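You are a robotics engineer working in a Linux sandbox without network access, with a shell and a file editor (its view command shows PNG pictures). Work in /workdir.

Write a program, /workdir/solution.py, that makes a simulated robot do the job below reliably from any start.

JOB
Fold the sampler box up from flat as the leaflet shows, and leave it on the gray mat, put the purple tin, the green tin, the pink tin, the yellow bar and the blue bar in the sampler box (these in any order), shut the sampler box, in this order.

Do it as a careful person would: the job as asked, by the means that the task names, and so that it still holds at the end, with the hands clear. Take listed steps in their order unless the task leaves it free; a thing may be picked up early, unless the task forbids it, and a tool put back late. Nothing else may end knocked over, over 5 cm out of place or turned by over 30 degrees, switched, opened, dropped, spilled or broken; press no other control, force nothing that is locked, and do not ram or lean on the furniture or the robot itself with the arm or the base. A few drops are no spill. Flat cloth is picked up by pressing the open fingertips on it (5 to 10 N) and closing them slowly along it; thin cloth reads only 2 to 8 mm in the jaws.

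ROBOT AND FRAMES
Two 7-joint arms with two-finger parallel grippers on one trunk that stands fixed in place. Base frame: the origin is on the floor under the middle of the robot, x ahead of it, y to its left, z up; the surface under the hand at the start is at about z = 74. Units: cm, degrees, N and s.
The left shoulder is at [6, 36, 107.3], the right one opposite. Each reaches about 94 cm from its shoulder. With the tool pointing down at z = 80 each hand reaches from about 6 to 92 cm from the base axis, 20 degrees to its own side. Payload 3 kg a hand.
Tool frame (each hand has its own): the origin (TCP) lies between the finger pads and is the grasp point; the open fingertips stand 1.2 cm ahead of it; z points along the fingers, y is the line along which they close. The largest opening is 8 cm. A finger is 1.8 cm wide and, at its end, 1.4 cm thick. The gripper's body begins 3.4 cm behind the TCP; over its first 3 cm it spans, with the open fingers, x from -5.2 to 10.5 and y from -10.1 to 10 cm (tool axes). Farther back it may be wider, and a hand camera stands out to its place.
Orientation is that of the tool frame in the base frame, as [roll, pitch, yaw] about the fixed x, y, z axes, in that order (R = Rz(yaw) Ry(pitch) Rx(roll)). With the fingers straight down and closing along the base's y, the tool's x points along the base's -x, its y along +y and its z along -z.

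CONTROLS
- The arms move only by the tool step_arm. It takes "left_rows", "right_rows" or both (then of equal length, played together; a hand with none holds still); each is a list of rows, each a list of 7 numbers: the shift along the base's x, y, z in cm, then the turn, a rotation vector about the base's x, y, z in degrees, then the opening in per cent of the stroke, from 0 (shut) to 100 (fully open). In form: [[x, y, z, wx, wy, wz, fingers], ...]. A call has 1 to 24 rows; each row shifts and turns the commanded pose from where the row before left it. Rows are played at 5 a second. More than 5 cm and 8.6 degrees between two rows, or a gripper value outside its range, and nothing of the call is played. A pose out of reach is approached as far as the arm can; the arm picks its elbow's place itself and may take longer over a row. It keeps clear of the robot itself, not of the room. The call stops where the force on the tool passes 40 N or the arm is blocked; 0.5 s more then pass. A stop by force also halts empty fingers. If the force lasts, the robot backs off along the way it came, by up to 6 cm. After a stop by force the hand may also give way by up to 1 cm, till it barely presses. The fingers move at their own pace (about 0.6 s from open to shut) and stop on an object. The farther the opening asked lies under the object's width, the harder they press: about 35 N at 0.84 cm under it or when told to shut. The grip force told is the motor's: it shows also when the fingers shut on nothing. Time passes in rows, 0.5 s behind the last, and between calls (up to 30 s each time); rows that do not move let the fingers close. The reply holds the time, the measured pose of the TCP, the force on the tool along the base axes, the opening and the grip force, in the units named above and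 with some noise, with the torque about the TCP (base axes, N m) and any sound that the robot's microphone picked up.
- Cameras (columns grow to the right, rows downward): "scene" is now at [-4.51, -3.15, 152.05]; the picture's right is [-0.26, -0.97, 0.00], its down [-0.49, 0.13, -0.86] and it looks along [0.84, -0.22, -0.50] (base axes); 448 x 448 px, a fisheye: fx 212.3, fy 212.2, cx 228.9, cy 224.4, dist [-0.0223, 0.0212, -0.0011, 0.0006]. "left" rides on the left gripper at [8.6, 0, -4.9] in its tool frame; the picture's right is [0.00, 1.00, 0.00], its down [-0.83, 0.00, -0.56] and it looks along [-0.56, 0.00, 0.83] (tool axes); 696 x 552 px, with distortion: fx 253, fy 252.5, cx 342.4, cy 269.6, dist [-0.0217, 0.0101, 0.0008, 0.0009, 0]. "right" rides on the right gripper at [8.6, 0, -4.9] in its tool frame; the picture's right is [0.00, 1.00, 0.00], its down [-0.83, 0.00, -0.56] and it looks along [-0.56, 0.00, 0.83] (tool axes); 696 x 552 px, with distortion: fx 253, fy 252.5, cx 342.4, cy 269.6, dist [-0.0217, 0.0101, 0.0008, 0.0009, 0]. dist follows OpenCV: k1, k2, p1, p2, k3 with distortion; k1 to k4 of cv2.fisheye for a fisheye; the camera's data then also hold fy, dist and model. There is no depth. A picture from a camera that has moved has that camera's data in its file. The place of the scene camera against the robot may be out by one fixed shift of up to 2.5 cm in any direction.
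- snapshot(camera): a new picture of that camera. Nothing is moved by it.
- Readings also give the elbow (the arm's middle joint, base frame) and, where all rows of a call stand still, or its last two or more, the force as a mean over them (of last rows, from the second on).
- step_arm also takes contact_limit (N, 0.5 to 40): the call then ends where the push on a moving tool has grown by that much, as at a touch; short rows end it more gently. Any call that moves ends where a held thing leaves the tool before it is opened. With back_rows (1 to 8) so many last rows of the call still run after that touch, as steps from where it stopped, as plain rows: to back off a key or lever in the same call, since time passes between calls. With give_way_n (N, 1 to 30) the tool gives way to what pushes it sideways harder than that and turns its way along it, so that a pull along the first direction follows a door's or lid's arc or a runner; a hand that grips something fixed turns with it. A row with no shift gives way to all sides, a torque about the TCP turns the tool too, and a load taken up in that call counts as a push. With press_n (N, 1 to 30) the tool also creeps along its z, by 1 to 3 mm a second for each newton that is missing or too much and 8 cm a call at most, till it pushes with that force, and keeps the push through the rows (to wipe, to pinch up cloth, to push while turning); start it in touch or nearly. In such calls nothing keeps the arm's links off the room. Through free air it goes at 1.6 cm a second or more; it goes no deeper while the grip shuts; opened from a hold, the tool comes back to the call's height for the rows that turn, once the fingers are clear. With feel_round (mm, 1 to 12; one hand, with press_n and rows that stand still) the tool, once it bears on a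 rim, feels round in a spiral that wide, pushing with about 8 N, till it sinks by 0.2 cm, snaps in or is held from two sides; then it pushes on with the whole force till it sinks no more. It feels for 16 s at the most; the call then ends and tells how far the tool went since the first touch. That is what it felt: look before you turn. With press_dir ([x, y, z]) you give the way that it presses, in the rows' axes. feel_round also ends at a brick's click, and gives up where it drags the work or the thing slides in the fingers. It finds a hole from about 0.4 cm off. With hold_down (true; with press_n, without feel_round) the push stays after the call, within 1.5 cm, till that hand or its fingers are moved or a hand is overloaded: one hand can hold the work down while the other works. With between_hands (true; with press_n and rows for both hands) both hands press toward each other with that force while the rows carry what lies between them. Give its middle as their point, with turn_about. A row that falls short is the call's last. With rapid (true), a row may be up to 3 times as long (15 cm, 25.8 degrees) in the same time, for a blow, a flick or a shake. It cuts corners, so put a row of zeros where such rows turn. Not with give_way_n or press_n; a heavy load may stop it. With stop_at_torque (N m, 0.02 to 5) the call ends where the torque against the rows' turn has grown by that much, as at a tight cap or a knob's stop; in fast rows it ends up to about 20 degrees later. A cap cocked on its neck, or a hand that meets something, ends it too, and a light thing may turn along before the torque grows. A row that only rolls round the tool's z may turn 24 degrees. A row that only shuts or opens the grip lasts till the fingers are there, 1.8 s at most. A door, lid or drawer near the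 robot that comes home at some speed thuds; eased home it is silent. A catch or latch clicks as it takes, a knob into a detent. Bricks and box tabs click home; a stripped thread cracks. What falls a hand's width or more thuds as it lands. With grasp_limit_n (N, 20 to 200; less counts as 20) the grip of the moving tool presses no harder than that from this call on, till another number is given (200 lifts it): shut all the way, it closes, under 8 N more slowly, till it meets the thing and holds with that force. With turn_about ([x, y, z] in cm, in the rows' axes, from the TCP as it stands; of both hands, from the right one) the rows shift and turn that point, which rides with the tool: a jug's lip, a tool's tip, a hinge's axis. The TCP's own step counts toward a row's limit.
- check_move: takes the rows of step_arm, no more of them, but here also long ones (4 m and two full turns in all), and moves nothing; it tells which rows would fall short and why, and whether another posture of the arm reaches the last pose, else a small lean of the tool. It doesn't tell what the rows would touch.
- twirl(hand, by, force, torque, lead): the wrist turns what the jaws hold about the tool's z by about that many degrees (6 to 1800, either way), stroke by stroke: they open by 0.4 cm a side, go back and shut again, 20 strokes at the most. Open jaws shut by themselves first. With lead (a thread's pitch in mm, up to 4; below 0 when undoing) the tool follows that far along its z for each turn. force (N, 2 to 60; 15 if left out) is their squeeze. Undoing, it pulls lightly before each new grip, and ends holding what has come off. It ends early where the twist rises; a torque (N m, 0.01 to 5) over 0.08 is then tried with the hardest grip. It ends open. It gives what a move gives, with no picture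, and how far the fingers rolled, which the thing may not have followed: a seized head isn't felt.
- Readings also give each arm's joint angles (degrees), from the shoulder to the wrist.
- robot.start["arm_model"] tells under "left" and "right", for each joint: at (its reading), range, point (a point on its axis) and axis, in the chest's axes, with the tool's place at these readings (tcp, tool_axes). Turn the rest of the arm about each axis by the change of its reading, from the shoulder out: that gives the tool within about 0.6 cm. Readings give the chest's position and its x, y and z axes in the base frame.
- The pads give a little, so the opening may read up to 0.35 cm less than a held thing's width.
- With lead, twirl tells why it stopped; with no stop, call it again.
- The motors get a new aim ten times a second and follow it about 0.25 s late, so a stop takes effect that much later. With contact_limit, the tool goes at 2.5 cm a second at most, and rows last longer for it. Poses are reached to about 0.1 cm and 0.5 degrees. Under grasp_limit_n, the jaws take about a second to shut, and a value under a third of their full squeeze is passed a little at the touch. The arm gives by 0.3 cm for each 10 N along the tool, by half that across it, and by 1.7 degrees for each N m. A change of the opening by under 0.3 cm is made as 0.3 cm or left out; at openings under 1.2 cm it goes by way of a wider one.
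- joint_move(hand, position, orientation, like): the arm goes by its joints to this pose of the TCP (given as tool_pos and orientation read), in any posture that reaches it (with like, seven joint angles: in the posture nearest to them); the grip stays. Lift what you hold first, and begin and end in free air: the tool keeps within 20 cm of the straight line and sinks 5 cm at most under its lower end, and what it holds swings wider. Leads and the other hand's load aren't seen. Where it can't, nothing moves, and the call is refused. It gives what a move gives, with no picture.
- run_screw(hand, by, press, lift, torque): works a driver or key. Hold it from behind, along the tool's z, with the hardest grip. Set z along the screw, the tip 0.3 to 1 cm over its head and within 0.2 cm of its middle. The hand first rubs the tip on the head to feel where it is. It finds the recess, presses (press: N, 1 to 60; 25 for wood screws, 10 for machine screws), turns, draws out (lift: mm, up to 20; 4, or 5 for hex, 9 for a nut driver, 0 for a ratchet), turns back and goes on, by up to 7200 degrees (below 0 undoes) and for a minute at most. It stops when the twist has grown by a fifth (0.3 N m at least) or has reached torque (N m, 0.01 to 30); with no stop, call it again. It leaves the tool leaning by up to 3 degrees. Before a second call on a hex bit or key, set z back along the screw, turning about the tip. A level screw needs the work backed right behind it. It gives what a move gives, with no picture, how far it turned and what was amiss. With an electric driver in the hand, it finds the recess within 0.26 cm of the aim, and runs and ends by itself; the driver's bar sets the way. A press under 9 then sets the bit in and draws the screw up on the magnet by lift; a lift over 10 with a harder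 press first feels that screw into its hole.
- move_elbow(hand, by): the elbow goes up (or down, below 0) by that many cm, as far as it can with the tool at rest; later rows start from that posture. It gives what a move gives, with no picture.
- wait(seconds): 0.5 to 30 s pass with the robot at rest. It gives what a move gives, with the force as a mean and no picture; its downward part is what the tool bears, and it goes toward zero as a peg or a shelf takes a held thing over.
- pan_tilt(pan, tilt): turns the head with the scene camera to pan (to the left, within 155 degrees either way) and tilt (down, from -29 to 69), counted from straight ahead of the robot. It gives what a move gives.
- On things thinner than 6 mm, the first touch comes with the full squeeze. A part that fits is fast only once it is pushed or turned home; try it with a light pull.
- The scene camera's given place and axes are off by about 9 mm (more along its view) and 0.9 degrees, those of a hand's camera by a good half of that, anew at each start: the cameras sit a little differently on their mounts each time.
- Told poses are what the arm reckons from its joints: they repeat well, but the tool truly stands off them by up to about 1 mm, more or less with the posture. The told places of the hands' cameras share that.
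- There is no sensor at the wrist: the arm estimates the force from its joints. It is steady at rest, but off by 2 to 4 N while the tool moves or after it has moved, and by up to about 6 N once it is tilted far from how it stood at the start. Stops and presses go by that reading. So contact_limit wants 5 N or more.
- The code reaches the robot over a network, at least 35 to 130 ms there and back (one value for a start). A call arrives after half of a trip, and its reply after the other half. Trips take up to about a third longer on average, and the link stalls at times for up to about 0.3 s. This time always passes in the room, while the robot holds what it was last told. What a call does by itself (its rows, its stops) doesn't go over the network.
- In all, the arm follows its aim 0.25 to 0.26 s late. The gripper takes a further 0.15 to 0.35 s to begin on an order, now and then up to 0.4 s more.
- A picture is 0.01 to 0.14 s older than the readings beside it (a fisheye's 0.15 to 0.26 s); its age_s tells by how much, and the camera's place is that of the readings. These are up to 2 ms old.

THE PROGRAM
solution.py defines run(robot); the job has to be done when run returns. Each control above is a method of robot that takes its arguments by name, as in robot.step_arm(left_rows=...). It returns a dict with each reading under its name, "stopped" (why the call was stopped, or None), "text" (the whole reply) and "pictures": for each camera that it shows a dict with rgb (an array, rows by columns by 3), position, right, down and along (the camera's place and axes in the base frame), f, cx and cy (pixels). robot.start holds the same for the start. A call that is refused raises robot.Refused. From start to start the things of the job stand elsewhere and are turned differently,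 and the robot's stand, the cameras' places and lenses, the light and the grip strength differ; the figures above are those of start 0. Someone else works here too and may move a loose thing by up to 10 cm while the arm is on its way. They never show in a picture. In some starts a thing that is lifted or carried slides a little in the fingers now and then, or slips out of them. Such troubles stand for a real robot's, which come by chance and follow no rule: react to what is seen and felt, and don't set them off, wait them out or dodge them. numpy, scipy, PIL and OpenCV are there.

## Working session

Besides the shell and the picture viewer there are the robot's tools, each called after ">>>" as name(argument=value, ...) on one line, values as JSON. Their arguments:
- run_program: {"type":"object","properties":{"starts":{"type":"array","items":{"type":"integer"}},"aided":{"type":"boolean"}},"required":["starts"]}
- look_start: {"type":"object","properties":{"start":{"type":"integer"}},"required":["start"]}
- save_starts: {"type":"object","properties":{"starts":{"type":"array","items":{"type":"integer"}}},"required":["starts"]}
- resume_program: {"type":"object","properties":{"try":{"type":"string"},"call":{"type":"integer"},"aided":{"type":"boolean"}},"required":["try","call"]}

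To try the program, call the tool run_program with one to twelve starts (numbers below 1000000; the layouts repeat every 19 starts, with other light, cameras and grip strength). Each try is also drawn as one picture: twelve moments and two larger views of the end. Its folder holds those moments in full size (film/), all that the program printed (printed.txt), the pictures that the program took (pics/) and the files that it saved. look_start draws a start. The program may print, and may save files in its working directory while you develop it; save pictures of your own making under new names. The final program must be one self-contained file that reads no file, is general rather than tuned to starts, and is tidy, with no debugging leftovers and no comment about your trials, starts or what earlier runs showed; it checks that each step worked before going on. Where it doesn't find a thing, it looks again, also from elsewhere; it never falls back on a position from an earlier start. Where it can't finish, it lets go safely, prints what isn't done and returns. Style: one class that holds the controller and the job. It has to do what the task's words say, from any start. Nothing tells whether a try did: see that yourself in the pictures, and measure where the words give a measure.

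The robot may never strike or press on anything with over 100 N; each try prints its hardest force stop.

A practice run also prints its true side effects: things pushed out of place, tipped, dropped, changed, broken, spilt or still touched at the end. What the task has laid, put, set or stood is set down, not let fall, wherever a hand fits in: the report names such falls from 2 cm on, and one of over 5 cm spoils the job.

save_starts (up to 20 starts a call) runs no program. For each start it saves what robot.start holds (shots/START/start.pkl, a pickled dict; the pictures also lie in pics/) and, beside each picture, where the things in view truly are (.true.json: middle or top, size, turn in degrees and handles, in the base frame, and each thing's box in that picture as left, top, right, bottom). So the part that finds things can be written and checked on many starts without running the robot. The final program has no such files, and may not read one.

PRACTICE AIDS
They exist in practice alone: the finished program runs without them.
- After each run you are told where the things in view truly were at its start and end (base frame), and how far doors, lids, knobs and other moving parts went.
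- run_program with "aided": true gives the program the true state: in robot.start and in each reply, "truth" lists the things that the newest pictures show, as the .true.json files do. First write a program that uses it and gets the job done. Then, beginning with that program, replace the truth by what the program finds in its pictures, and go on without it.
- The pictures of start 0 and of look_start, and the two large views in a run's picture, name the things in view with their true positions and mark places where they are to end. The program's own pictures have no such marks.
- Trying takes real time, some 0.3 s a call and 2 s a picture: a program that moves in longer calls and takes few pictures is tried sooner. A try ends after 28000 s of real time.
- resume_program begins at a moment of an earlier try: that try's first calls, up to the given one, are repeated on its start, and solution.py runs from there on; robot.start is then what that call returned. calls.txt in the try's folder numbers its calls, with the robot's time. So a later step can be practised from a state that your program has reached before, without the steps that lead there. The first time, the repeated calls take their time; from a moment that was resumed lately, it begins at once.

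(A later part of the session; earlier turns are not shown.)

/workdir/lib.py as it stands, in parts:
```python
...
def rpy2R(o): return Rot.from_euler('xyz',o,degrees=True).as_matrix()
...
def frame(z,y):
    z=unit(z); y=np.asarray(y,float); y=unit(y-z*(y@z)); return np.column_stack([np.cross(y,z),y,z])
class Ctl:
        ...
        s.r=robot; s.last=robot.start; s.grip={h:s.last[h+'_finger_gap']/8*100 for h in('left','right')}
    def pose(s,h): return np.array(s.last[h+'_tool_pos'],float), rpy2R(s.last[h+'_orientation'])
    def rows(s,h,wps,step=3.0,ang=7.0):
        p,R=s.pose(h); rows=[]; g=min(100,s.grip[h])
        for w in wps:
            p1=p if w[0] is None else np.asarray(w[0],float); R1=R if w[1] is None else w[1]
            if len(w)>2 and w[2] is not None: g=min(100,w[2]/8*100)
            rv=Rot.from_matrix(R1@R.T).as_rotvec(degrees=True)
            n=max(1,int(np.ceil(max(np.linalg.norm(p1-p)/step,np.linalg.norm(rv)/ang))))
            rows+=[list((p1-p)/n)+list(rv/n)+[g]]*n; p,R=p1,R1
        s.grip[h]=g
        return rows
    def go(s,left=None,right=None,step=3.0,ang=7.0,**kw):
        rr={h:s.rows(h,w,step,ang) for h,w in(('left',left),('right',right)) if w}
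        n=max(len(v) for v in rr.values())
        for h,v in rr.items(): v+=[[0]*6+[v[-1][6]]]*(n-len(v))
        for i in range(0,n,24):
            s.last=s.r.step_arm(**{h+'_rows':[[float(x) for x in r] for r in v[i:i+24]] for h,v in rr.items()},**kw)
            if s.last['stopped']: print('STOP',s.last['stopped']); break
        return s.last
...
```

View /workdir/pics/s.png

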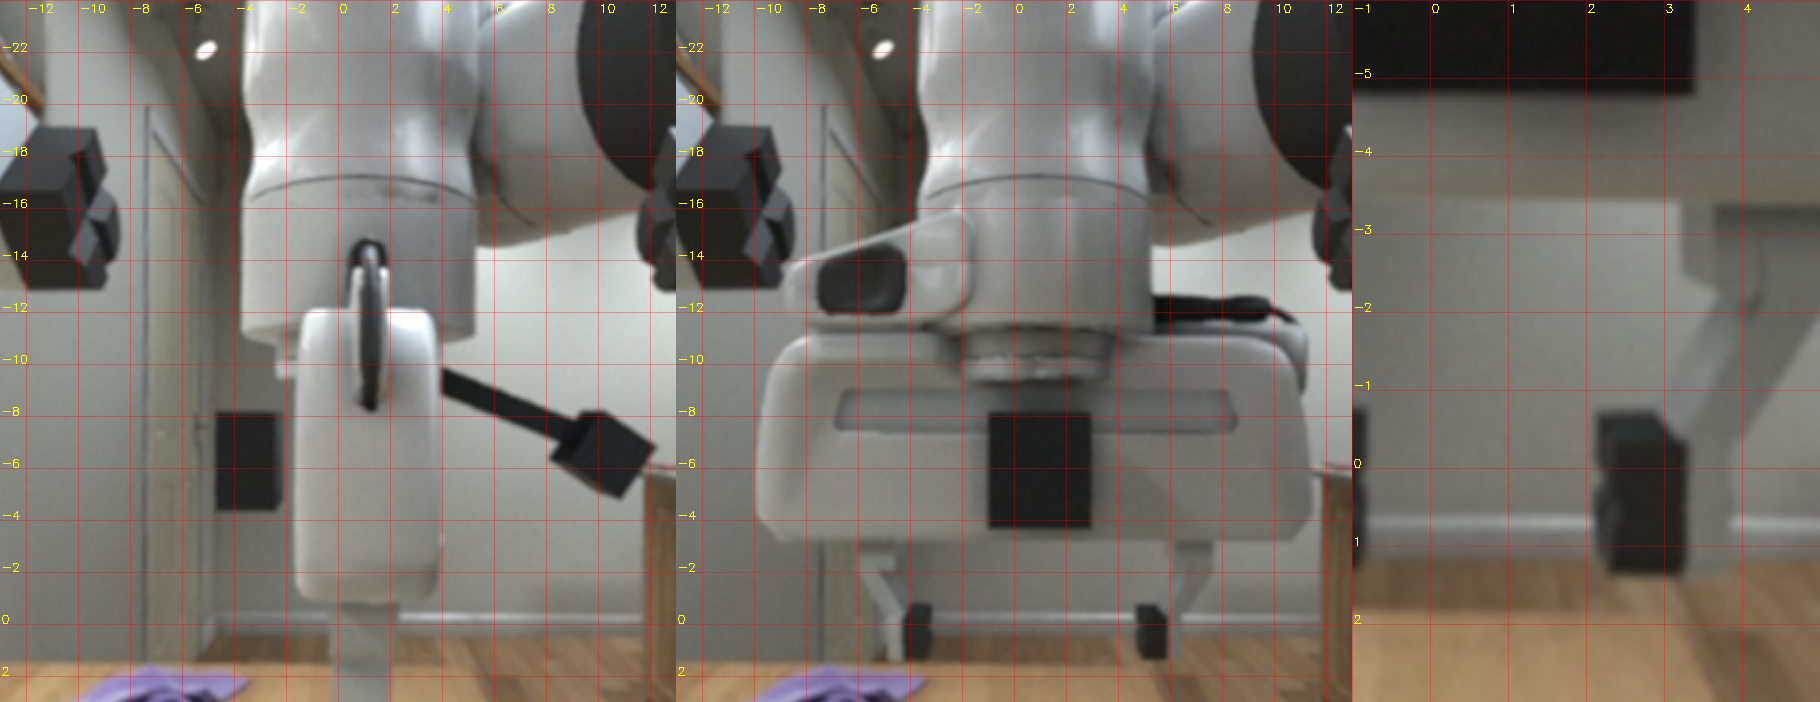

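```bash
cd /workdir; cat >> lib.py <<'E'
SH={'back wall':'BW','left back ear':'LBE','left side':'LS','lid':'LID','left lid wing':'LW','right back ear':'RBE','front wall':'FW','wall top':'WT','left front ear':'LFE','inner wall':'IW','right lid wing':'RW','right side':'RS','right front ear':'RFE','lid flap':'FL'}
class Dev(Ctl):
    def __init__(s,robot):
        super().__init__(robot); s.T={}; s.upd(robot.start); s.setbox()
    def upd(s,r):
        s.seen=[]
        for t in r.get('truth',[]): s.T[t['name']]=t; s.seen.append(t['name'])
    def setbox(s):
        b=s.T['sampler box']; s.o=np.array([b['centre'][0],b['centre'][1],74.0]); s.B=rpy2R([0,0,b['yaw']])
    def P(s,x,y,z): return s.o+s.B@np.array([x,y,z],float)
    def F(s,z,y): return s.B@frame(z,y)
    def tip(s,p,R,off=(0,0,1.2)): return (s.P(*p)-R@np.array(off,float),R)
    def st(s,tag='',r=None):
        r=r or s.last; s.upd(r); b=s.T['sampler box']
        a=' '.join(f"{SH[n[12:]]}={s.T[n]['now']:.0f}" for n in sorted(s.seen) if n[12:] in SH)
        f=lambda h:' '.join(f'{v:.2f}' for v in s.B.T@(np.array(r[h+'_tool_pos'])-s.o))+' F '+' '.join(f'{v:.1f}' for v in s.B.T@np.array(r[h+'_contact_force']))
        snd=[l for l in r['text'].split('\n') if 'sound' in l or 'hear' in l]
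        print(f"{tag} t={r['clock']} box {b['centre']} {b['yaw']} {b['tilt']}| L {f('left')} | R {f('right')} | {a}",*snd)
    def snap(s,c):
        r=s.r.snapshot(camera=c); s.upd(r); return r['pictures'][c]
    def raw(s,**kw):
        for h in('left','right'):
            if h+'_rows' in kw: kw[h+'_rows']=[[float(x) for x in r] for r in kw[h+'_rows']]
        s.last=s.r.step_arm(**kw)
        if s.last['stopped']: print('STOP',s.last['stopped'])
        return s.last
    def press(s,h,n,rows=5,**kw):
        return s.raw(**{h+'_rows':[[0]*6+[s.grip[h]]]*rows},press_n=n,press_dir=[0,0,-1],**kw)
def sd(a): return np.sin(np.radians(a))
def cd(a): return np.cos(np.radians(a))
E
cat > solution.py <<'E'
import sys,os
sys.path.insert(0,'/workdir')
from lib import *
def run(robot):
    c=Dev(robot)
    robot.pan_tilt(pan=-5,tilt=50)
    # holder: left, tilted so that its body is toward the front of the box
    RL=c.F([0,sd(25),-cd(25)],[1,0,0]); print(RL)
    RR=c.F([0,0,-1],[0,-1,0]); print(RR)
    c.go(left=[c.tip((-5,-4,8),RL)+(0,)],right=[c.tip((16.5,4,8),RR)+(3,)])
    c.go(left=[c.tip((-5,-4,1.2),RL)],right=[c.tip((16.0,4,0.8),RR)])
    c.snap('scene'); c.snap('right');c.st('near')
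    c.go(right=[c.tip((16.0,4,-0.5),RR)],step=0.2,contact_limit=5); c.st('touch'); print(c.last['text'])
    c.press('left',10,hold_down=True); c.st('hold'); print(c.last['text'][:400])
    c.press('right',3); c.st('press')
    z0=c.pose('right')[0][2]-74-1.2
    for x in (15.6,15.4,15.3,15.2,15.1,15.0):
        c.go(right=[c.tip((x,4,z0+0.07),RR)],step=0.2); c.st('in')
    for a in (3,6,10,15,20,30):
        c.go(right=[c.tip((9.13+0.9+4.95*cd(a),4,z0+0.07+5.25*sd(a)),RR)],step=0.3); c.st(f'up{a}')
    c.snap('right'); c.snap('left')
E
```

```text
(no output)
```

>>> run_program(starts=[8], aided=true)

```text
start 8: the program ran to its end; ended at 23 s after 22 calls; force stops 0; side effects: sampler is still touched; picture: runs/004_start8/film.png
truly, at the start (base frame, cm): sampler box middle [58.5, -7.8, 74.2], turned 174.0 degrees; gray mat top [57.1, -6.0, 74.0], turned -90.0 degrees; purple tin middle [58.8, 23.8, 75.9], turned -125.0 degrees; sampler box inside top [58.5, -7.9, 74.3], turned 174.0 degrees; green tin middle [51.4, 29.0, 75.9], turned -125.0 degrees; pink tin middle [44.1, 34.1, 75.9], turned -125.0 degrees; yellow bar middle [59.9, 32.3, 75.9], turned -125.0 degrees; blue bar middle [51.7, 38.0, 75.9], turned -125.0 degrees; cream prep board middle [53.6, 32.0, 74.5], turned -125.0 degrees; sampler box back wall middle [57.3, -17.9, 74.2], turned to -0.0 degrees (shut 90.0, open 0.0); sampler box right side middle [46.8, -6.4, 74.2], turned to -0.0 degrees (shut 90.0, open 0.0); sampler box right back ear middle [45.7, -16.5, 74.2], turned to 0.0 degrees (shut 90.0, open 0.0); sampler box left side middle [70.2, -9.1, 74.2], turned to -0.0 degrees (shut 90.0, open 0.0); sampler box front wall middle [59.6, 2.4, 74.2], turned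 to -0.0 degrees (shut 90.0, open 0.0); sampler box left back ear middle [69.0, -19.2, 74.2], turned to 0.0 degrees (shut 90.0, open 0.0); sampler box lid middle [56.2, -27.6, 74.2], turned to 0.0 degrees (shut 90.0, open 0.0)
truly, at the end (base frame, cm): sampler box middle [58.8, -7.9, 74.2], turned 174.0 degrees; gray mat top [57.1, -6.0, 74.0], turned -90.0 degrees; purple tin middle [58.8, 23.8, 75.9], turned -125.0 degrees; sampler box inside top [58.8, -8.0, 74.3], turned 174.0 degrees; green tin middle [51.4, 29.0, 75.9], turned -125.0 degrees; pink tin middle [44.1, 34.1, 75.9], turned -125.0 degrees; yellow bar middle [59.9, 32.3, 75.9], turned -125.0 degrees; blue bar middle [51.7, 38.0, 75.9], turned -125.0 degrees; sampler box right side middle [47.1, -6.7, 74.2], turned to 0.9 degrees (shut 90.0, open 0.0); sampler box front wall middle [59.8, 2.3, 74.2], turned to 0.0 degrees (shut 90.0, open 0.0); sampler box right back ear middle [46.1, -16.8, 74.2], turned to 0.0 degrees (shut 90.0, open 0.0); sampler box left side middle [70.5, -9.1, 74.2], turned to 0.0 degrees (shut 90.0, open 0.0); sampler box left front ear middle [71.5, 1.1, 74.2], turned to 0.0 degrees (shut 90.0, open 0.0); sampler box wall top middle [60.1, 5.2, 74.2], turned to -0.0 degrees (shut 90.0, open 0.0); sampler box inner wall middle [60.4, 8.0, 74.2], turned to -0.0 degrees (shut 90.0, open 0.0); sampler box right front ear middle [48.1, 3.5, 74.2], turned to 0.0 degrees (shut 90.0, open 0.0)
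truly, parts that move: sampler box back wall turns from 90 (shut) to 0 (open) degrees: -0 at the start, -0 to -0 on the way, -0 at the end; sampler box right side turns from 90 (shut) to 0 (open) degrees: -0 at the start, -0 to 2.2 on the way, 0.9 at the end; sampler box right back ear turns from 90 (shut) to 0 (open) degrees: 0 at the start, 0 to 0 on the way, 0 at the end; sampler box left side turns from 90 (shut) to 0 (open) degrees: -0 at the start, -0 to -0 on the way, 0 at the end; sampler box front wall turns from 90 (shut) to 0 (open) degrees: -0 at the start, -0 to -0 on the way, 0 at the end; sampler box left back ear turns from 90 (shut) to 0 (open) degrees: 0 at the start, 0 to 0 on the way, 0 at the end; sampler box lid turns from 90 (shut) to 0 (open) degrees: 0 at the start, 0 to 0 on the way, 0 at the end; sampler box left front ear turns from 90 (shut) to 0 (open) degrees: -0 at the start, -0 to -0 on the way, 0 at the end
 LFE=0 LS=0 RBE=0 RFE=0 RS=0 WT=-0
clock: 9.6
left_tool_pos: [64.0, -3.85, 75.75]
left_orientation: [-179.7, -25.1, -96.2]
left_contact_force: [-0.5, 0.6, 10.9]
left_mean force: [0.07, 0.09, 7.77]
left_still pressing with: 10
left_torque: [0.08, 0.06, 0.09]
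left_finger_gap: 0.0
left_gripper_force: 33.3
left_joint angles: [22.3, 51.2, 11.5, 93.9, 30.4, 28.7, 86.6]
left_elbow: [32.9, 23.2, 120.8]
right_tool_pos: [42.2, -10.1, 75.3]
r
press t=11.2 box [58.5, -7.8, 74.2] 173.0 0| L -5.06 -4.50 1.75 F -0.3 -0.2 9.3 | R 15.97 3.98 1.29 F 1.7 1.2 2.7 | FW=0 IW=-0 LFE=0 LS=0 RBE=0 RFE=0 RS=0 WT=-0
in t=12.2 box [58.5, -7.8, 74.2] 173.0 0| L -5.07 -4.50 1.76 F -0.8 0.0 8.6 | R 15.71 3.94 1.27 F 6.1 2.2 6.0 | FW=0 IW=-0 LFE=0 LS=0 RBE=0 RFE=0 RS=0 WT=-0
in t=13.1 box [58.5, -7.8, 74.2] 173.0 0| L -5.07 -4.50 1.76 F 0.7 -0.7 10.0 | R 15.29 4.07 1.27 F 1.1 0.4 0.7 | FW=0 IW=-0 LFE=0 LS=0 RBE=0 RFE=0 RS=0 WT=-0
in t=13.9 box [58.5, -7.8, 74.2] 173.0 0| L -5.07 -4.50 1.76 F 0.1 -0.4 9.2 | R 15.31 3.98 1.39 F 0.8 0.5 0.7 | FW=0 IW=-0 LFE=0 LS=0 RBE=0 RFE=0 RS=0 WT=-0
in t=14.7 box [58.5, -7.8, 74.2] 174.0 0| L -5.08 -4.51 1.76 F -0.3 -0.1 9.1 | R 15.24 4.03 1.44 F 0.2 0.7 -0.6 | FW=0 IW=-0 LFE=0 LS=0 RBE=0 RFE=0 RS=0 WT=-0
in t=15.5 box [58.6, -7.8, 74.2] 174.0 0| L -5.09 -4.51 1.76 F -0.6 -0.4 9.3 | R 15.20 3.97 1.36 F 4.0 2.0 1.1 | FW=0 IW=-0 LFE=0 LS=0 RBE=0 RFE=0 RS=-0 WT=-0
in t=16.5 box [58.7, -7.8, 74.2] 174.0 0| L -5.18 -4.53 1.77 F -2.6 0.6 9.7 | R 15.02 4.03 1.30 F 5.4 1.5 1.1 | FW=0 IW=-0 LFE=0 LS=0 RBE=0 RFE=0 RS=0 WT=-0
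up3 t=17.5 box [58.7, -7.8, 74.2] 174.0 0| L -5.20 -4.54 1.77 F -3.2 0.4 9.7 | R 14.96 4.02 1.56 F 5.6 1.6 -1.3 | FW=0 IW=-0 LFE=0 LS=0 RBE=0 RFE=0 RS=2 WT=-0
up6 t=18.5 box [58.8, -7.9, 74.2] 174.0 0| L -5.21 -4.54 1.77 F -2.9 0.2 10.1 | R 14.70 3.94 2.01 F 1.2 1.0 0.4 | FW=0 IW=-0 LFE=0 LS=0 RBE=0 RFE=0 RS=1 WT=-0
up10 t=19.5 box [58.8, -7.9, 74.2] 174.0 0| L -5.21 -4.54 1.77 F -3.5 0.5 9.4 | R 14.95 4.04 2.27 F 0.6 -0.6 0.0 | FW=0 IW=-0 LFE=0 LS=0 RBE=0 RFE=0 RS=1 WT=-0
up15 t=20.4 box [58.8, -7.9, 74.2] 174.0 0| L -5.21 -4.54 1.77 F -3.5 0.5 9.5 | R 14.87 3.96 2.65 F 1.2 0.0 -1.1 | FW=0 IW=-0 LFE=0 LS=0 RBE=0 RFE=0 RS=1 WT=-0
up20 t=21.4 box [58.8, -7.9, 74.2] 174.0 0| L -5.21 -4.54 1.77 F -3.2 0.4 9.9 | R 14.68 4.01 3.20 F 1.3 0.2 0.5 | FW=0 IW=-0 LFE=0 LS=0 RBE=0 RFE=0 RS=1 WT=-0
up30 t=22.6 box [58.8, -7.9, 74.2] 174.0 0| L -5.21 -4.54 1.77 F -4.0 1.0 9.1 | R 14.34 4.00 3.94 F 2.0 0.1 0.2 | FW=0 IW=-0 LFE=0 LS=0 RBE=0 RFE=0 RS=1 WT=-0
```

```bash
cd /workdir; python3 - <<'E'
s=open('lib.py').read()
s=s.replace("""    def pose(s,h):""","""        s.cmd={h:s.pose(h) for h in('left','right')}
    def sync(s,*hs):
        for h in hs or('left','right'): s.cmd[h]=s.pose(h)
    def pose(s,h):""")
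s=s.replace("p,R=s.pose(h); rows=[]","p,R=s.cmd[h]; rows=[]")
s=s.replace("        s.grip[h]=g\n","        s.grip[h]=g; s.cmd[h]=(p,R)\n")
s=s.replace("print('STOP',s.last['stopped']); break","print('STOP',s.last['stopped']); s.sync(*rr); break")
s=s.replace("""        if s.last['stopped']: print('STOP',s.last['stopped'])
""","""        if s.last['stopped']: print('STOP',s.last['stopped'])
        s.sync(*[h for h in('left','right') if h+'_rows' in kw])
""")
open('lib.py','w').write(s)
E
cat > solution.py <<'E'
import sys,os
sys.path.insert(0,'/workdir')
from lib import *
def run(robot):
    c=Dev(robot)
    robot.pan_tilt(pan=-5,tilt=50)
    RL=c.F([0,sd(25),-cd(25)],[1,0,0])
    RR=c.F([-sd(2.5),0,-cd(2.5)],[-1,0,0])   # camera toward the lid; outer finger is tool -y
    off=(0,-4,1.2)
    c.go(left=[c.tip((-5,-7,8),RL)+(0,)],right=[c.tip((15.2,4,8),RR,off)+(8,)])
    c.go(left=[c.tip((-5,-7,1.2),RL)],right=[c.tip((15.2,4,0.8),RR,off)])
    c.snap('scene'); c.snap('right');c.st('near')
    c.press('left',20,hold_down=True); c.st('hold')
    c.press('right',3); c.st('press')
    inw=list(c.B@np.array([-1,0,0.]))
    c.raw(right_rows=[[0,0,0,0,0,0,100]]*6,press_n=8,press_dir=inw); c.st('pushed'); print(c.last['right_mean force'])
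    c.snap('right')
    for i in range(8):
        c.raw(right_rows=[[0,0,0.1,0,0,0,100]]*3,press_n=8,press_dir=inw); c.st('up')
    c.snap('right'); c.snap('left')
E
```

```text
(no output)
```

>>> run_program(starts=[8], aided=true)

```text
start 8: the program ran to its end; ended at 21 s after 19 calls; force stops 0; side effects: sampler front is still touched; picture: runs/005_start8/film.png
truly, at the start (base frame, cm): sampler box middle [58.5, -7.8, 74.2], turned 174.0 degrees; gray mat top [57.1, -6.0, 74.0], turned -90.0 degrees; purple tin middle [58.8, 23.8, 75.9], turned -125.0 degrees; sampler box inside top [58.5, -7.9, 74.3], turned 174.0 degrees; green tin middle [51.4, 29.0, 75.9], turned -125.0 degrees; pink tin middle [44.1, 34.1, 75.9], turned -125.0 degrees; yellow bar middle [59.9, 32.3, 75.9], turned -125.0 degrees; blue bar middle [51.7, 38.0, 75.9], turned -125.0 degrees; cream prep board middle [53.6, 32.0, 74.5], turned -125.0 degrees; sampler box back wall middle [57.3, -17.9, 74.2], turned to -0.0 degrees (shut 90.0, open 0.0); sampler box right side middle [46.8, -6.4, 74.2], turned to -0.0 degrees (shut 90.0, open 0.0); sampler box right back ear middle [45.7, -16.5, 74.2], turned to 0.0 degrees (shut 90.0, open 0.0); sampler box left side middle [70.2, -9.1, 74.2], turned to -0.0 degrees (shut 90.0, open 0.0); sampler box front wall middle [59.6, 2.4, 74.2], turned to -0.0 degrees (shut 90.0, open 0.0); sampler box left back ear middle [69.0, -19.2, 74.2], turned to 0.0 degrees (shut 90.0, open 0.0); sampler box lid middle [56.2, -27.6, 74.2], turned to 0.0 degrees (shut 90.0, open 0.0)
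truly, at the end (base frame, cm): sampler box middle [58.6, -7.8, 74.2], turned 173.0 degrees; gray mat top [57.1, -6.0, 74.0], turned -90.0 degrees; purple tin middle [58.8, 23.8, 75.9], turned -125.0 degrees; sampler box inside top [58.6, -8.0, 74.3], turned 173.0 degrees; green tin middle [51.4, 29.0, 75.9], turned -125.0 degrees; pink tin middle [44.1, 34.1, 75.9], turned -125.0 degrees; yellow bar middle [59.9, 32.3, 75.9], turned -125.0 degrees; blue bar middle [51.7, 38.0, 75.9], turned -125.0 degrees; sampler box front wall middle [59.8, 2.3, 74.2], turned to 0.0 degrees (shut 90.0, open 0.0); sampler box right side middle [46.9, -6.5, 74.2], turned to 0.0 degrees (shut 90.0, open 0.0); sampler box left front ear middle [71.5, 1.0, 74.2], turned to 0.0 degrees (shut 90.0, open 0.0); sampler box wall top middle [60.1, 5.2, 74.2], turned to 0.0 degrees (shut 90.0, open 0.0); sampler box right back ear middle [45.8, -16.6, 74.2], turned to -0.0 degrees (shut 90.0, open 0.0); sampler box inner wall middle [60.5, 8.0, 74.2], turned to 0.0 degrees (shut 90.0, open 0.0); sampler box back wall middle [57.5, -18.0, 74.2], turned to -0.0 degrees (shut 90.0, open 0.0); sampler box left side middle [70.3, -9.2, 74.2], turned to 0.0 degrees (shut 90.0, open 0.0)
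truly, parts that move: sampler box back wall turns from 90 (shut) to 0 (open) degrees: -0 at the start, -0 to -0 on the way, -0 at the end; sampler box right side turns from 90 (shut) to 0 (open) degrees: -0 at the start, -0 to -0 on the way, 0 at the end; sampler box right back ear turns from 90 (shut) to 0 (open) degrees: 0 at the start, 0 to 0 on the way, -0 at the end; sampler box left side turns from 90 (shut) to 0 (open) degrees: -0 at the start, -0 to -0 on the way, 0 at the end; sampler box front wall turns from 90 (shut) to 0 (open) degrees: -0 at the start, -0 to -0 on the way, 0 at the end; sampler box left back ear turns from 90 (shut) to 0 (open) degrees: 0 at the start, 0 to 0 on the way, 0 at the end; sampler box lid turns from 90 (shut) to 0 (open) degrees: 0 at the start, 0 to 0 on the way, 0 at the end; sampler box left front ear turns from 90 (shut) to 0 (open) degrees: -0 at the start, -0 to -0 on the way, 0 at the end
near t=5.8 box [58.5, -7.8, 74.2] 174.0 0| L -5.10 -7.51 2.24 F -2.7 0.7 -0.7 | R 11.25 3.92 2.13 F 1.3 0.0 -0.8 | BW=-0 FW=-0 IW=-0 LFE=-0 LS=-0 RBE=0 RS=-0 WT=-0
hold t=7.6 box [58.6, -7.8, 74.2] 173.0 0| L -5.18 -7.49 1.75 F 5.0 -0.6 19.8 | R 11.28 3.97 2.16 F 1.3 -0.1 -0.5 | BW=-0 FW=0 IW=0 LFE=0 LS=0 RBE=-0 RS=0 WT=0
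press t=9.2 box [58.6, -7.8, 74.2] 173.0 0| L -5.19 -7.49 1.75 F 5.0 -0.7 20.0 | R 11.30 3.96 1.52 F 1.1 0.0 -0.9 | BW=-0 FW=0 IW=0 LFE=0 LS=0 RBE=-0 RS=0 WT=0
pushed t=10.9 box [58.6, -7.8, 74.2] 173.0 0| L -5.20 -7.48 1.75 F 4.2 -0.2 19.4 | R 10.60 3.97 1.51 F 3.4 0.6 1.7 | BW=-0 FW=0 IW=0 LFE=0 LS=0 RBE=-0 RS=0 WT=0
[-2.33, 0.6, 0.08]
up t=12.2 box [58.6, -7.8, 74.2] 173.0 0| L -5.21 -7.49 1.75 F 4.3 -0.4 19.5 | R 10.23 3.98 1.77 F 1.7 0.3 -0.4 | BW=-0 FW=0 IW=0 LFE=0 LS=0 RBE=-0 RS=0 WT=0
up t=13.4 box [58.6, -7.8, 74.2] 173.0 0| L -5.21 -7.48 1.75 F 4.1 -0.3 19.5 | R 9.86 3.98 2.08 F 1.8 0.6 -0.2 | BW=-0 FW=0 IW=0 LFE=0 LS=0 RBE=-0 RS=0 WT=0
up t=14.6 box [58.6, -7.8, 74.2] 173.0 0| L -5.22 -7.48 1.75 F 3.8 -0.1 19.3 | R 9.47 3.97 2.36 F 1.5 0.1 -0.6 | BW=-0 FW=0 IW=0 LFE=0 LS=0 RBE=-0 RS=0 WT=0
up t=15.8 box [58.6, -7.8, 74.2] 173.0 0| L -5.22 -7.48 1.75 F 3.6 0.1 19.4 | R 9.03 3.98 2.70 F 2.2 0.1 -0.2 | BW=-0 FW=0 IW=0 LFE=0 LS=0 RBE=-0 RS=0 WT=0
up t=17.0 box [58.6, -7.8, 74.2] 173.0 0| L -5.23 -7.48 1.75 F 3.5 0.2 19.5 | R 8.66 4.00 3.04 F 1.0 -0.3 -0.3 | BW=-0 FW=0 IW=0 LFE=0 LS=0 RBE=-0 RS=0 WT=0
up t=18.2 box [58.6, -7.8, 74.2] 173.0 0| L -5.23 -7.47 1.75 F 3.3 0.0 19.4 | R 8.10 3.98 3.35 F 1.6 0.1 -0.2 | BW=-0 FW=0 IW=0 LFE=0 LS=0 RBE=-0 RS=0 WT=0
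up t=19.4 box [58.6, -7.8, 74.2] 173.0 0| L -5.24 -7.46 1.75 F 3.4 0.2 19.4 | R 7.64 3.99 3.61 F 0.7 -0.1 -0.2 | BW=-0 FW=0 IW=0 LFE=0 LS=0 RBE=-0 RS=0 WT=0
up t=20.5 box [58.6, -7.8, 74.2] 173.0 0| L -5.24 -7.46 1.75 F 3.1 0.3 19.0 | R 7.12 3.99 3.89 F 1.0 0.5 -0.7 | BW=-0 FW=0 IW=0 LFE=0 LS=0 RBE=-0 RS=0 WT=0
```

```bash
cd /workdir; cat > solution.py <<'E'
import sys,os
sys.path.insert(0,'/workdir')
from lib import *
def run(robot):
    c=Dev(robot)
    robot.pan_tilt(pan=-5,tilt=50)
    RL=c.F([0,sd(25),-cd(25)],[1,0,0])
    RR=c.F([-sd(2.5),0,-cd(2.5)],[-1,0,0])   # camera toward the lid; outer finger is tool -y
    off=(0,-4,1.2)
    c.go(left=[c.tip((-5,-6,8),RL)+(0,)],right=[c.tip((15.2,4,8),RR,off)+(8,)])
    c.go(left=[c.tip((-5,-6,1.2),RL)],right=[c.tip((15.2,4,0.8),RR,off)])
    c.snap('scene'); c.snap('right')
    c.press('left',20,hold_down=True); c.st('hold')
    for z in (0.3,0.2,0.1,0.0,-0.1):
        c.go(right=[c.tip((15.2,4,z),RR,off)]+[(None,None)]*2); c.st(f'z{z}')
    c.go(right=[c.tip((15.2,4,0.1),RR,off)])
    for x in (14.6,14.4,14.3,14.2):
        c.go(right=[c.tip((x,4,0.1),RR,off)]+[(None,None)]*2); c.st(f'x{x}')
    inw=list(c.B@np.array([-1,0,0.]))
    c.snap('right')
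    for i in range(7):
        c.raw(right_rows=[[0,0,0.1,0,0,0,100]]*3,press_n=9,press_dir=inw); c.st('up')
    c.snap('right'); c.snap('left')
E
```

```text
(no output)
```

>>> run_program(starts=[8], aided=true)

```text
start 8: the program ran to its end; ended at 28 s after 26 calls; force stops 0; side effects: sampler is still touched; picture: runs/006_start8/film.png
truly, at the start (base frame, cm): sampler box middle [58.5, -7.8, 74.2], turned 174.0 degrees; gray mat top [57.1, -6.0, 74.0], turned -90.0 degrees; purple tin middle [58.8, 23.8, 75.9], turned -125.0 degrees; sampler box inside top [58.5, -7.9, 74.3], turned 174.0 degrees; green tin middle [51.4, 29.0, 75.9], turned -125.0 degrees; pink tin middle [44.1, 34.1, 75.9], turned -125.0 degrees; yellow bar middle [59.9, 32.3, 75.9], turned -125.0 degrees; blue bar middle [51.7, 38.0, 75.9], turned -125.0 degrees; cream prep board middle [53.6, 32.0, 74.5], turned -125.0 degrees; sampler box back wall middle [57.3, -17.9, 74.2], turned to -0.0 degrees (shut 90.0, open 0.0); sampler box right side middle [46.8, -6.4, 74.2], turned to -0.0 degrees (shut 90.0, open 0.0); sampler box right back ear middle [45.7, -16.5, 74.2], turned to 0.0 degrees (shut 90.0, open 0.0); sampler box left side middle [70.2, -9.1, 74.2], turned to -0.0 degrees (shut 90.0, open 0.0); sampler box front wall middle [59.6, 2.4, 74.2], turned to -0.0 degrees (shut 90.0, open 0.0); sampler box left back ear middle [69.0, -19.2, 74.2], turned to 0.0 degrees (shut 90.0, open 0.0); sampler box lid middle [56.2, -27.6, 74.2], turned to 0.0 degrees (shut 90.0, open 0.0)
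truly, at the end (base frame, cm): sampler box middle [58.9, -7.9, 74.2], turned 174.0 degrees; gray mat top [57.1, -6.0, 74.0], turned -90.0 degrees; purple tin middle [58.8, 23.8, 75.9], turned -125.0 degrees; sampler box inside top [58.8, -8.0, 74.3], turned 174.0 degrees; green tin middle [51.4, 29.0, 75.9], turned -125.0 degrees; pink tin middle [44.1, 34.1, 75.9], turned -125.0 degrees; yellow bar middle [59.9, 32.3, 75.9], turned -125.0 degrees; blue bar middle [51.7, 38.0, 75.9], turned -125.0 degrees; sampler box front wall middle [59.9, 2.3, 74.2], turned to 0.0 degrees (shut 90.0, open 0.0); sampler box right side middle [47.2, -6.7, 74.2], turned to 0.7 degrees (shut 90.0, open 0.0); sampler box left front ear middle [71.6, 1.1, 74.2], turned to 0.0 degrees (shut 90.0, open 0.0); sampler box right back ear middle [46.1, -16.7, 74.2], turned to 0.0 degrees (shut 90.0, open 0.0); sampler box wall top middle [60.2, 5.2, 74.2], turned to -0.0 degrees (shut 90.0, open 0.0); sampler box left side middle [70.6, -9.1, 74.2], turned to 0.0 degrees (shut 90.0, open 0.0); sampler box back wall middle [57.8, -18.0, 74.2], turned to -0.0 degrees (shut 90.0, open 0.0); sampler box inner wall middle [60.5, 8.0, 74.2], turned to -0.0 degrees (shut 90.0, open 0.0)
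truly, parts that move: sampler box back wall turns from 90 (shut) to 0 (open) degrees: -0 at the start, -0 to -0 on the way, -0 at the end; sampler box right side turns from 90 (shut) to 0 (open) degrees: -0 at the start, -0 to 4.3 on the way, 0.7 at the end; sampler box right back ear turns from 90 (shut) to 0 (open) degrees: 0 at the start, 0 to 0 on the way, 0 at the end; sampler box left side turns from 90 (shut) to 0 (open) degrees: -0 at the start, -0 to -0 on the way, 0 at the end; sampler box front wall turns from 90 (shut) to 0 (open) degrees: -0 at the start, -0 to -0 on the way, 0 at the end; sampler box left back ear turns from 90 (shut) to 0 (open) degrees: 0 at the start, 0 to 0 on the way, 0 at the end; sampler box lid turns from 90 (shut) to 0 (open) degrees: 0 at the start, 0 to 0 on the way, 0 at the end; sampler box left front ear turns from 90 (shut) to 0 (open) degrees: -0 at the start, -0 to -0 on the way, 0 at the end
 1.71 F 3.3 -0.4 19.2 | R 11.23 4.00 1.63 F 1.6 1.3 -0.4 | BW=-0 FW=0 IW=-0 LFE=0 LS=0 RBE=0 RS=0 WT=-0
z0.2 t=10.5 box [58.5, -7.8, 74.2] 173.0 0| L -5.15 -6.43 1.71 F 2.9 -0.2 19.2 | R 11.26 4.00 1.59 F 1.5 0.5 -0.8 | BW=-0 FW=0 IW=-0 LFE=0 LS=0 RBE=0 RS=0 WT=-0
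z0.1 t=11.7 box [58.5, -7.8, 74.2] 173.0 0| L -5.16 -6.42 1.71 F 2.8 -0.2 19.1 | R 11.24 3.97 1.50 F 0.5 1.1 1.9 | BW=-0 FW=0 IW=-0 LFE=0 LS=0 RBE=0 RS=0 WT=-0
z0.0 t=12.9 box [58.5, -7.8, 74.2] 173.0 0| L -5.16 -6.42 1.71 F 2.6 -0.2 18.9 | R 11.24 3.97 1.48 F 0.3 1.0 4.4 | BW=-0 FW=0 IW=-0 LFE=0 LS=0 RBE=0 RS=0 WT=-0
z-0.1 t=14.1 box [58.6, -7.8, 74.2] 173.0 0| L -5.16 -6.42 1.71 F 2.4 -0.1 18.9 | R 11.23 3.97 1.46 F 0.7 1.6 7.0 | BW=-0 FW=0 IW=-0 LFE=0 LS=0 RBE=0 RS=0 WT=-0
x14.6 t=16.0 box [58.6, -7.8, 74.2] 173.0 0| L -5.17 -6.43 1.71 F 2.4 -0.0 19.0 | R 10.66 3.98 1.47 F 2.1 -0.1 2.3 | BW=-0 FW=0 IW=-0 LFE=0 LS=0 RBE=0 RS=0 WT=-0
x14.4 t=17.2 box [58.6, -7.8, 74.2] 173.0 0| L -5.17 -6.43 1.71 F 2.0 0.0 18.9 | R 10.54 3.98 1.48 F 2.6 -0.3 2.2 | BW=-0 FW=0 IW=-0 LFE=0 LS=0 RBE=0 RS=0 WT=-0
x14.3 t=18.4 box [58.6, -7.8, 74.2] 173.0 0| L -5.17 -6.43 1.71 F 2.1 0.0 18.8 | R 10.41 3.98 1.48 F 2.6 -0.2 2.6 | BW=-0 FW=0 IW=-0 LFE=0 LS=0 RBE=0 RS=0 WT=-0
x14.2 t=19.6 box [58.6, -7.8, 74.2] 173.0 0| L -5.19 -6.43 1.71 F 1.5 0.2 18.7 | R 10.34 3.98 1.47 F 4.2 0.3 2.8 | BW=-0 FW=0 IW=-0 LFE=0 LS=0 RBE=0 RS=0 WT=-0
up t=20.9 box [58.7, -7.8, 74.2] 174.0 0| L -5.28 -6.45 1.72 F -0.0 0.1 20.1 | R 10.17 4.01 1.61 F 5.5 3.1 -0.9 | BW=-0 FW=0 IW=-0 LFE=0 LS=0 RBE=0 RS=1 WT=-0
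up t=22.1 box [58.8, -7.8, 74.2] 174.0 0| L -5.31 -6.46 1.69 F -1.7 0.1 19.7 | R 10.06 3.99 1.91 F 6.9 1.3 -0.6 | BW=-0 FW=0 IW=-0 LFE=0 LS=0 RBE=0 RS=4 WT=-0
up t=23.3 box [58.9, -7.9, 74.2] 174.0 0| L -5.33 -6.45 1.69 F -2.1 0.5 19.7 | R 9.68 3.95 2.34 F 0.7 -0.3 -0.2 | BW=-0 FW=0 IW=-0 LFE=0 LS=0 RBE=0 RS=1 WT=-0
up t=24.4 box [58.9, -7.9, 74.2] 174.0 0| L -5.33 -6.45 1.69 F -2.3 0.6 19.4 | R 8.99 3.96 2.61 F 1.3 1.0 -0.7 | BW=-0 FW=0 IW=-0 LFE=0 LS=0 RBE=0 RS=1 WT=-0
up t=25.6 box [58.9, -7.9, 74.2] 174.0 0| L -5.33 -6.45 1.69 F -1.9 0.3 20.0 | R 8.35 3.98 2.92 F 2.1 0.2 -0.8 | BW=-0 FW=0 IW=-0 LFE=0 LS=0 RBE=0 RS=1 WT=-0
up t=26.8 box [58.9, -7.9, 74.2] 174.0 0| L -5.33 -6.45 1.69 F -2.1 0.4 19.8 | R 7.91 3.98 3.22 F 1.2 0.8 -0.1 | BW=-0 FW=0 IW=-0 LFE=0 LS=0 RBE=0 RS=1 WT=-0
up t=28.0 box [58.9, -7.9, 74.2] 174.0 0| L -5.33 -6.45 1.69 F -2.3 0.5 19.6 | R 7.41 3.99 3.52 F 1.0 -0.2 -0.7 | BW=-0 FW=0 IW=-0 LFE=0 LS=0 RBE=0 RS=1 WT=-0
```

```bash
cd /workdir; cat > solution.py <<'E'
import sys,os
sys.path.insert(0,'/workdir')
from lib import *
def run(robot):
    c=Dev(robot)
    robot.pan_tilt(pan=-5,tilt=50)
    RL=c.F([0,sd(25),-cd(25)],[1,0,0])
    RR=c.F([-sd(1.5),0,-cd(1.5)],[-1,0,0])   # camera toward the lid; outer finger is tool -y
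    off=(0,-4,1.2)
    c.go(left=[c.tip((-5,-6,8),RL)+(0,)],right=[c.tip((15.2,4,8),RR,off)+(8,)])
    c.go(left=[c.tip((-5,-6,1.2),RL)],right=[c.tip((15.2,4,0.8),RR,off)])
    c.snap('scene'); c.snap('right')
    c.press('left',20,hold_down=True)
    c.go(right=[c.tip((15.2,4,0.05),RR,off)]+[(None,None)]*2); c.st('down')
    c.go(right=[c.tip((13.9,4,0.05),RR,off)],step=0.3); c.st('push')
    c.go(right=[c.tip((9.13+4.75*cd(a),4,0.05+5.25*sd(a)),RR,off) for a in (5,12,20)]); c.st('up')
    c.snap('right')
    c.go(right=[c.tip((9.13+4.75*cd(a),4,0.05+5.25*sd(20)),RR,off) for a in (30,40,50)]); c.st('in')
    c.snap('right'); c.snap('left')
    c.go(right=[c.tip((16,4,2),RR,off)]); c.st('off')
E
```

```text
(no output)
```

>>> run_program(starts=[8], aided=true)

```text
start 8: the program ran to its end; ended at 14 s after 14 calls; force stops 0; side effects: sampler is still touched; picture: runs/007_start8/film.png
truly, at the start (base frame, cm): sampler box middle [58.5, -7.8, 74.2], turned 174.0 degrees; gray mat top [57.1, -6.0, 74.0], turned -90.0 degrees; purple tin middle [58.8, 23.8, 75.9], turned -125.0 degrees; sampler box inside top [58.5, -7.9, 74.3], turned 174.0 degrees; green tin middle [51.4, 29.0, 75.9], turned -125.0 degrees; pink tin middle [44.1, 34.1, 75.9], turned -125.0 degrees; yellow bar middle [59.9, 32.3, 75.9], turned -125.0 degrees; blue bar middle [51.7, 38.0, 75.9], turned -125.0 degrees; cream prep board middle [53.6, 32.0, 74.5], turned -125.0 degrees; sampler box back wall middle [57.3, -17.9, 74.2], turned to -0.0 degrees (shut 90.0, open 0.0); sampler box right side middle [46.8, -6.4, 74.2], turned to -0.0 degrees (shut 90.0, open 0.0); sampler box right back ear middle [45.7, -16.5, 74.2], turned to 0.0 degrees (shut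 90.0, open 0.0); sampler box left side middle [70.2, -9.1, 74.2], turned to -0.0 degrees (shut 90.0, open 0.0); sampler box front wall middle [59.6, 2.4, 74.2], turned to -0.0 degrees (shut 90.0, open 0.0); sampler box left back ear middle [69.0, -19.2, 74.2], turned to 0.0 degrees (shut 90.0, open 0.0); sampler box lid middle [56.2, -27.6, 74.2], turned to 0.0 degrees (shut 90.0, open 0.0)
truly, at the end (base frame, cm): sampler box middle [58.8, -7.9, 74.2], turned 174.0 degrees; gray mat top [57.1, -6.0, 74.0], turned -90.0 degrees; purple tin middle [58.8, 23.8, 75.9], turned -125.0 degrees; sampler box inside top [58.8, -8.0, 74.3], turned 174.0 degrees; green tin middle [51.4, 29.0, 75.9], turned -125.0 degrees; pink tin middle [44.1, 34.1, 75.9], turned -125.0 degrees; yellow bar middle [59.9, 32.3, 75.9], turned -125.0 degrees; blue bar middle [51.7, 38.0, 75.9], turned -125.0 degrees; sampler box right side middle [47.1, -6.7, 74.2], turned to -0.0 degrees (shut 90.0, open 0.0); sampler box front wall middle [59.8, 2.3, 74.2], turned to 0.0 degrees (shut 90.0, open 0.0); sampler box right back ear middle [46.1, -16.8, 74.2], turned to 0.0 degrees (shut 90.0, open 0.0); sampler box left front ear middle [71.5, 1.1, 74.2], turned to 0.0 degrees (shut 90.0, open 0.0); sampler box wall top middle [60.1, 5.2, 74.2], turned to -0.0 degrees (shut 90.0, open 0.0); sampler box left side middle [70.5, -9.0, 74.2], turned to 0.0 degrees (shut 90.0, open 0.0); sampler box inner wall middle [60.4, 8.0, 74.2], turned to -0.0 degrees (shut 90.0, open 0.0); sampler box back wall middle [57.8, -18.0, 74.2], turned to -0.0 degrees (shut 90.0, open 0.0)
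truly, parts that move: sampler box back wall turns from 90 (shut) to 0 (open) degrees: -0 at the start, -0 to -0 on the way, -0 at the end; sampler box right side turns from 90 (shut) to 0 (open) degrees: -0 at the start, -0 to -0 on the way, -0 at the end; sampler box right back ear turns from 90 (shut) to 0 (open) degrees: 0 at the start, 0 to 0 on the way, 0 at the end; sampler box left side turns from 90 (shut) to 0 (open) degrees: -0 at the start, -0 to -0 on the way, 0 at the end; sampler box front wall turns from 90 (shut) to 0 (open) degrees: -0 at the start, -0 to -0 on the way, 0 at the end; sampler box left back ear turns from 90 (shut) to 0 (open) degrees: 0 at the start, 0 to 0 on the way, 0 at the end; sampler box lid turns from 90 (shut) to 0 (open) degrees: 0 at the start, 0 to 0 on the way, 0 at the end; sampler box left front ear turns from 90 (shut) to 0 (open) degrees: -0 at the start, -0 to -0 on the way, 0 at the end
down t=9.0 box [58.5, -7.8, 74.2] 173.0 0| L -5.12 -6.42 1.72 F 2.8 1.0 20.2 | R 11.28 3.94 1.43 F 1.3 0.2 1.5 | BW=0 FW=0 IW=-0 LFE=0 LS=0 RBE=0 RS=0 WT=-0
push t=10.6 box [58.7, -7.8, 74.2] 174.0 0| L -5.20 -6.46 1.72 F 0.8 -0.7 19.7 | R 10.16 3.95 1.40 F 7.7 1.6 3.4 | BW=0 FW=0 IW=-0 LFE=0 LS=0 RBE=0 RS=0 WT=-0
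up t=11.8 box [58.8, -7.9, 74.2] 174.0 0| L -5.26 -6.47 1.70 F -1.3 -0.2 18.9 | R 9.60 4.03 3.15 F 1.5 0.6 -0.4 | BW=-0 FW=0 IW=-0 LFE=0 LS=0 RBE=0 RS=-0 WT=-0
in t=13.1 box [58.8, -7.9, 74.2] 174.0 0| L -5.26 -6.47 1.70 F -0.7 -0.2 19.2 | R 8.20 3.95 3.21 F 1.2 0.2 0.5 | BW=-0 FW=0 IW=-0 LFE=0 LS=0 RBE=0 RS=-0 WT=-0
off t=14.2 box [58.8, -7.9, 74.2] 174.0 0| L -5.26 -6.47 1.70 F -1.2 -0.1 18.9 | R 12.09 3.99 3.37 F 0.7 -0.4 -0.1 | BW=-0 FW=0 IW=-0 LFE=0 LS=0 RBE=0 RS=-0 WT=-0
```

```bash
cd /workdir; cat > solution.py <<'E'
import sys,os
sys.path.insert(0,'/workdir')
from lib import *
def run(robot):
    c=Dev(robot)
    robot.pan_tilt(pan=-5,tilt=50)
    RL=c.F([0,sd(25),-cd(25)],[1,0,0])
    c.go(left=[c.tip((-5,-4,8),RL)+(0,)],right=[c.tip((12,4,8),c.F([0,0,-1],[-1,0,0]))+(8,)])
    c.go(left=[c.tip((-5,-4,1.2),RL)])
    c.snap('scene'); c.snap('right')
    c.press('left',20,hold_down=True)
    ang=lambda:c.T['sampler box right side']['now']
    for kind,tilt,N,dz in [('pad',3,8,0.05),('pad',3,12,0.1),('pad',5,8,0.05),('side',0,8,0.05),('side',3,8,0.05),('side',3,14,0.1)]:
        c.setbox()
        if kind=='pad': RR=c.F([-sd(tilt),0,-cd(tilt)],[-1,0,0]); off=(0,-4,1.2)
        else: RR=c.F([-sd(tilt),0,-cd(tilt)],[0,-1,0]); off=(-0.9,0,1.2)
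        c.go(right=[c.tip((15.0,2,2),RR,off)+(8,),c.tip((15.0,2,0.5),RR,off)])
        c.go(right=[c.tip((15.0,2,0.0),RR,off)],step=0.2)
        c.go(right=[c.tip((14.3,2,0.05),RR,off)],step=0.2)
        inw=list(c.B@np.array([-1,0,0.]))
        c.raw(right_rows=[[0,0,0,0,0,0,100]]*6+[[0,0,dz,0,0,0,100]]*18,press_n=N,press_dir=inw); c.st(f'{kind} {tilt} {N} {dz}')
        if ang()>5:
            c.snap('right')
        p,R=c.cmd['right']; c.go(right=[(p+c.B@np.array([0,0,.3]),R),c.tip((16,2,2.5),RR,off)]); c.upd(c.last); print('rest',ang())
        if ang()>3: break
E
```

```text
(no output)
```

>>> run_program(starts=[8], aided=true)

```text
start 8: the program ran to its end; ended at 38 s after 23 calls; force stops 0; side effects: sampler is still touched; picture: runs/008_start8/film.png
truly, at the start (base frame, cm): sampler box middle [58.5, -7.8, 74.2], turned 174.0 degrees; gray mat top [57.1, -6.0, 74.0], turned -90.0 degrees; purple tin middle [58.8, 23.8, 75.9], turned -125.0 degrees; sampler box inside top [58.5, -7.9, 74.3], turned 174.0 degrees; green tin middle [51.4, 29.0, 75.9], turned -125.0 degrees; pink tin middle [44.1, 34.1, 75.9], turned -125.0 degrees; yellow bar middle [59.9, 32.3, 75.9], turned -125.0 degrees; blue bar middle [51.7, 38.0, 75.9], turned -125.0 degrees; cream prep board middle [53.6, 32.0, 74.5], turned -125.0 degrees; sampler box back wall middle [57.3, -17.9, 74.2], turned to -0.0 degrees (shut 90.0, open 0.0); sampler box right side middle [46.8, -6.4, 74.2], turned to -0.0 degrees (shut 90.0, open 0.0); sampler box right back ear middle [45.7, -16.5, 74.2], turned to 0.0 degrees (shut 90.0, open 0.0); sampler box left side middle [70.2, -9.1, 74.2], turned to -0.0 degrees (shut 90.0, open 0.0); sampler box front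 wall middle [59.6, 2.4, 74.2], turned to -0.0 degrees (shut 90.0, open 0.0); sampler box left back ear middle [69.0, -19.2, 74.2], turned to 0.0 degrees (shut 90.0, open 0.0); sampler box lid middle [56.2, -27.6, 74.2], turned to 0.0 degrees (shut 90.0, open 0.0)
truly, at the end (base frame, cm): sampler box middle [59.2, -8.0, 74.2], turned 175.0 degrees; gray mat top [57.1, -6.0, 74.0], turned -90.0 degrees; purple tin middle [58.8, 23.8, 75.9], turned -125.0 degrees; sampler box inside top [59.2, -8.1, 74.3], turned 175.0 degrees; green tin middle [51.4, 29.0, 75.9], turned -125.0 degrees; pink tin middle [44.1, 34.1, 75.9], turned -125.0 degrees; yellow bar middle [59.9, 32.3, 75.9], turned -125.0 degrees; blue bar middle [51.7, 38.0, 75.9], turned -125.0 degrees; sampler box right side middle [47.5, -7.0, 74.3], turned to 3.6 degrees (shut 90.0, open 0.0); sampler box front wall middle [60.1, 2.2, 74.2], turned to 0.0 degrees (shut 90.0, open 0.0); sampler box left side middle [70.9, -8.9, 74.2], turned to 0.0 degrees (shut 90.0, open 0.0); sampler box left front ear middle [71.8, 1.2, 74.2], turned to 0.0 degrees (shut 90.0, open 0.0); sampler box right back ear middle [46.7, -17.1, 74.3], turned to 0.0 degrees (shut 90.0, open 0.0); sampler box wall top middle [60.3, 5.1, 74.2], turned to -0.0 degrees (shut 90.0, open 0.0); sampler box inner wall middle [60.6, 8.0, 74.2], turned to -0.0 degrees (shut 90.0, open 0.0); sampler box right front ear middle [48.4, 3.2, 74.3], turned to 0.0 degrees (shut 90.0, open 0.0)
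truly, parts that move: sampler box back wall turns from 90 (shut) to 0 (open) degrees: -0 at the start, -0 to -0 on the way, 0 at the end; sampler box right side turns from 90 (shut) to 0 (open) degrees: -0 at the start, -0 to 8.1 on the way, 3.6 at the end; sampler box right back ear turns from 90 (shut) to 0 (open) degrees: 0 at the start, 0 to 0 on the way, 0 at the end; sampler box left side turns from 90 (shut) to 0 (open) degrees: -0 at the start, -0 to -0 on the way, 0 at the end; sampler box front wall turns from 90 (shut) to 0 (open) degrees: -0 at the start, -0 to -0 on the way, 0 at the end; sampler box left back ear turns from 90 (shut) to 0 (open) degrees: 0 at the start, 0 to 0 on the way, 0 at the end; sampler box lid turns from 90 (shut) to 0 (open) degrees: 0 at the start, 0 to 0 on the way, 0 at the end; sampler box left front ear turns from 90 (shut) to 0 (open) degrees: -0 at the start, -0 to -0 on the way, 0 at the end
pad 3 8 0.05 t=17.1 box [58.9, -7.9, 74.2] 174.0 0| L -5.45 -4.48 1.73 F -3.6 1.9 19.8 | R 9.91 2.11 2.17 F 8.4 2.8 -1.7 | FW=0 IW=-0 LFE=0 LS=0 RBE=0 RFE=0 RS=7 WT=-0
rest 0.3
pad 3 12 0.1 t=27.1 box [59.2, -7.9, 74.2] 175.0 0| L -5.19 -4.63 1.75 F -6.9 2.3 20.4 | R 9.47 2.01 3.46 F 1.2 -0.2 -0.3 | FW=0 IW=-0 LFE=0 LS=0 RBE=0 RFE=0 RS=2 WT=-0
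rest 2.2
pad 5 8 0.05 t=37.2 box [59.2, -8.0, 74.2] 175.0 0| L -4.98 -4.50 1.75 F -7.6 2.9 19.7 | R 10.35 2.03 2.27 F 7.5 1.3 -1.2 | FW=0 IW=-0 LFE=0 LS=0 RBE=0 RFE=0 RS=8 WT=-0
rest 3.6
```

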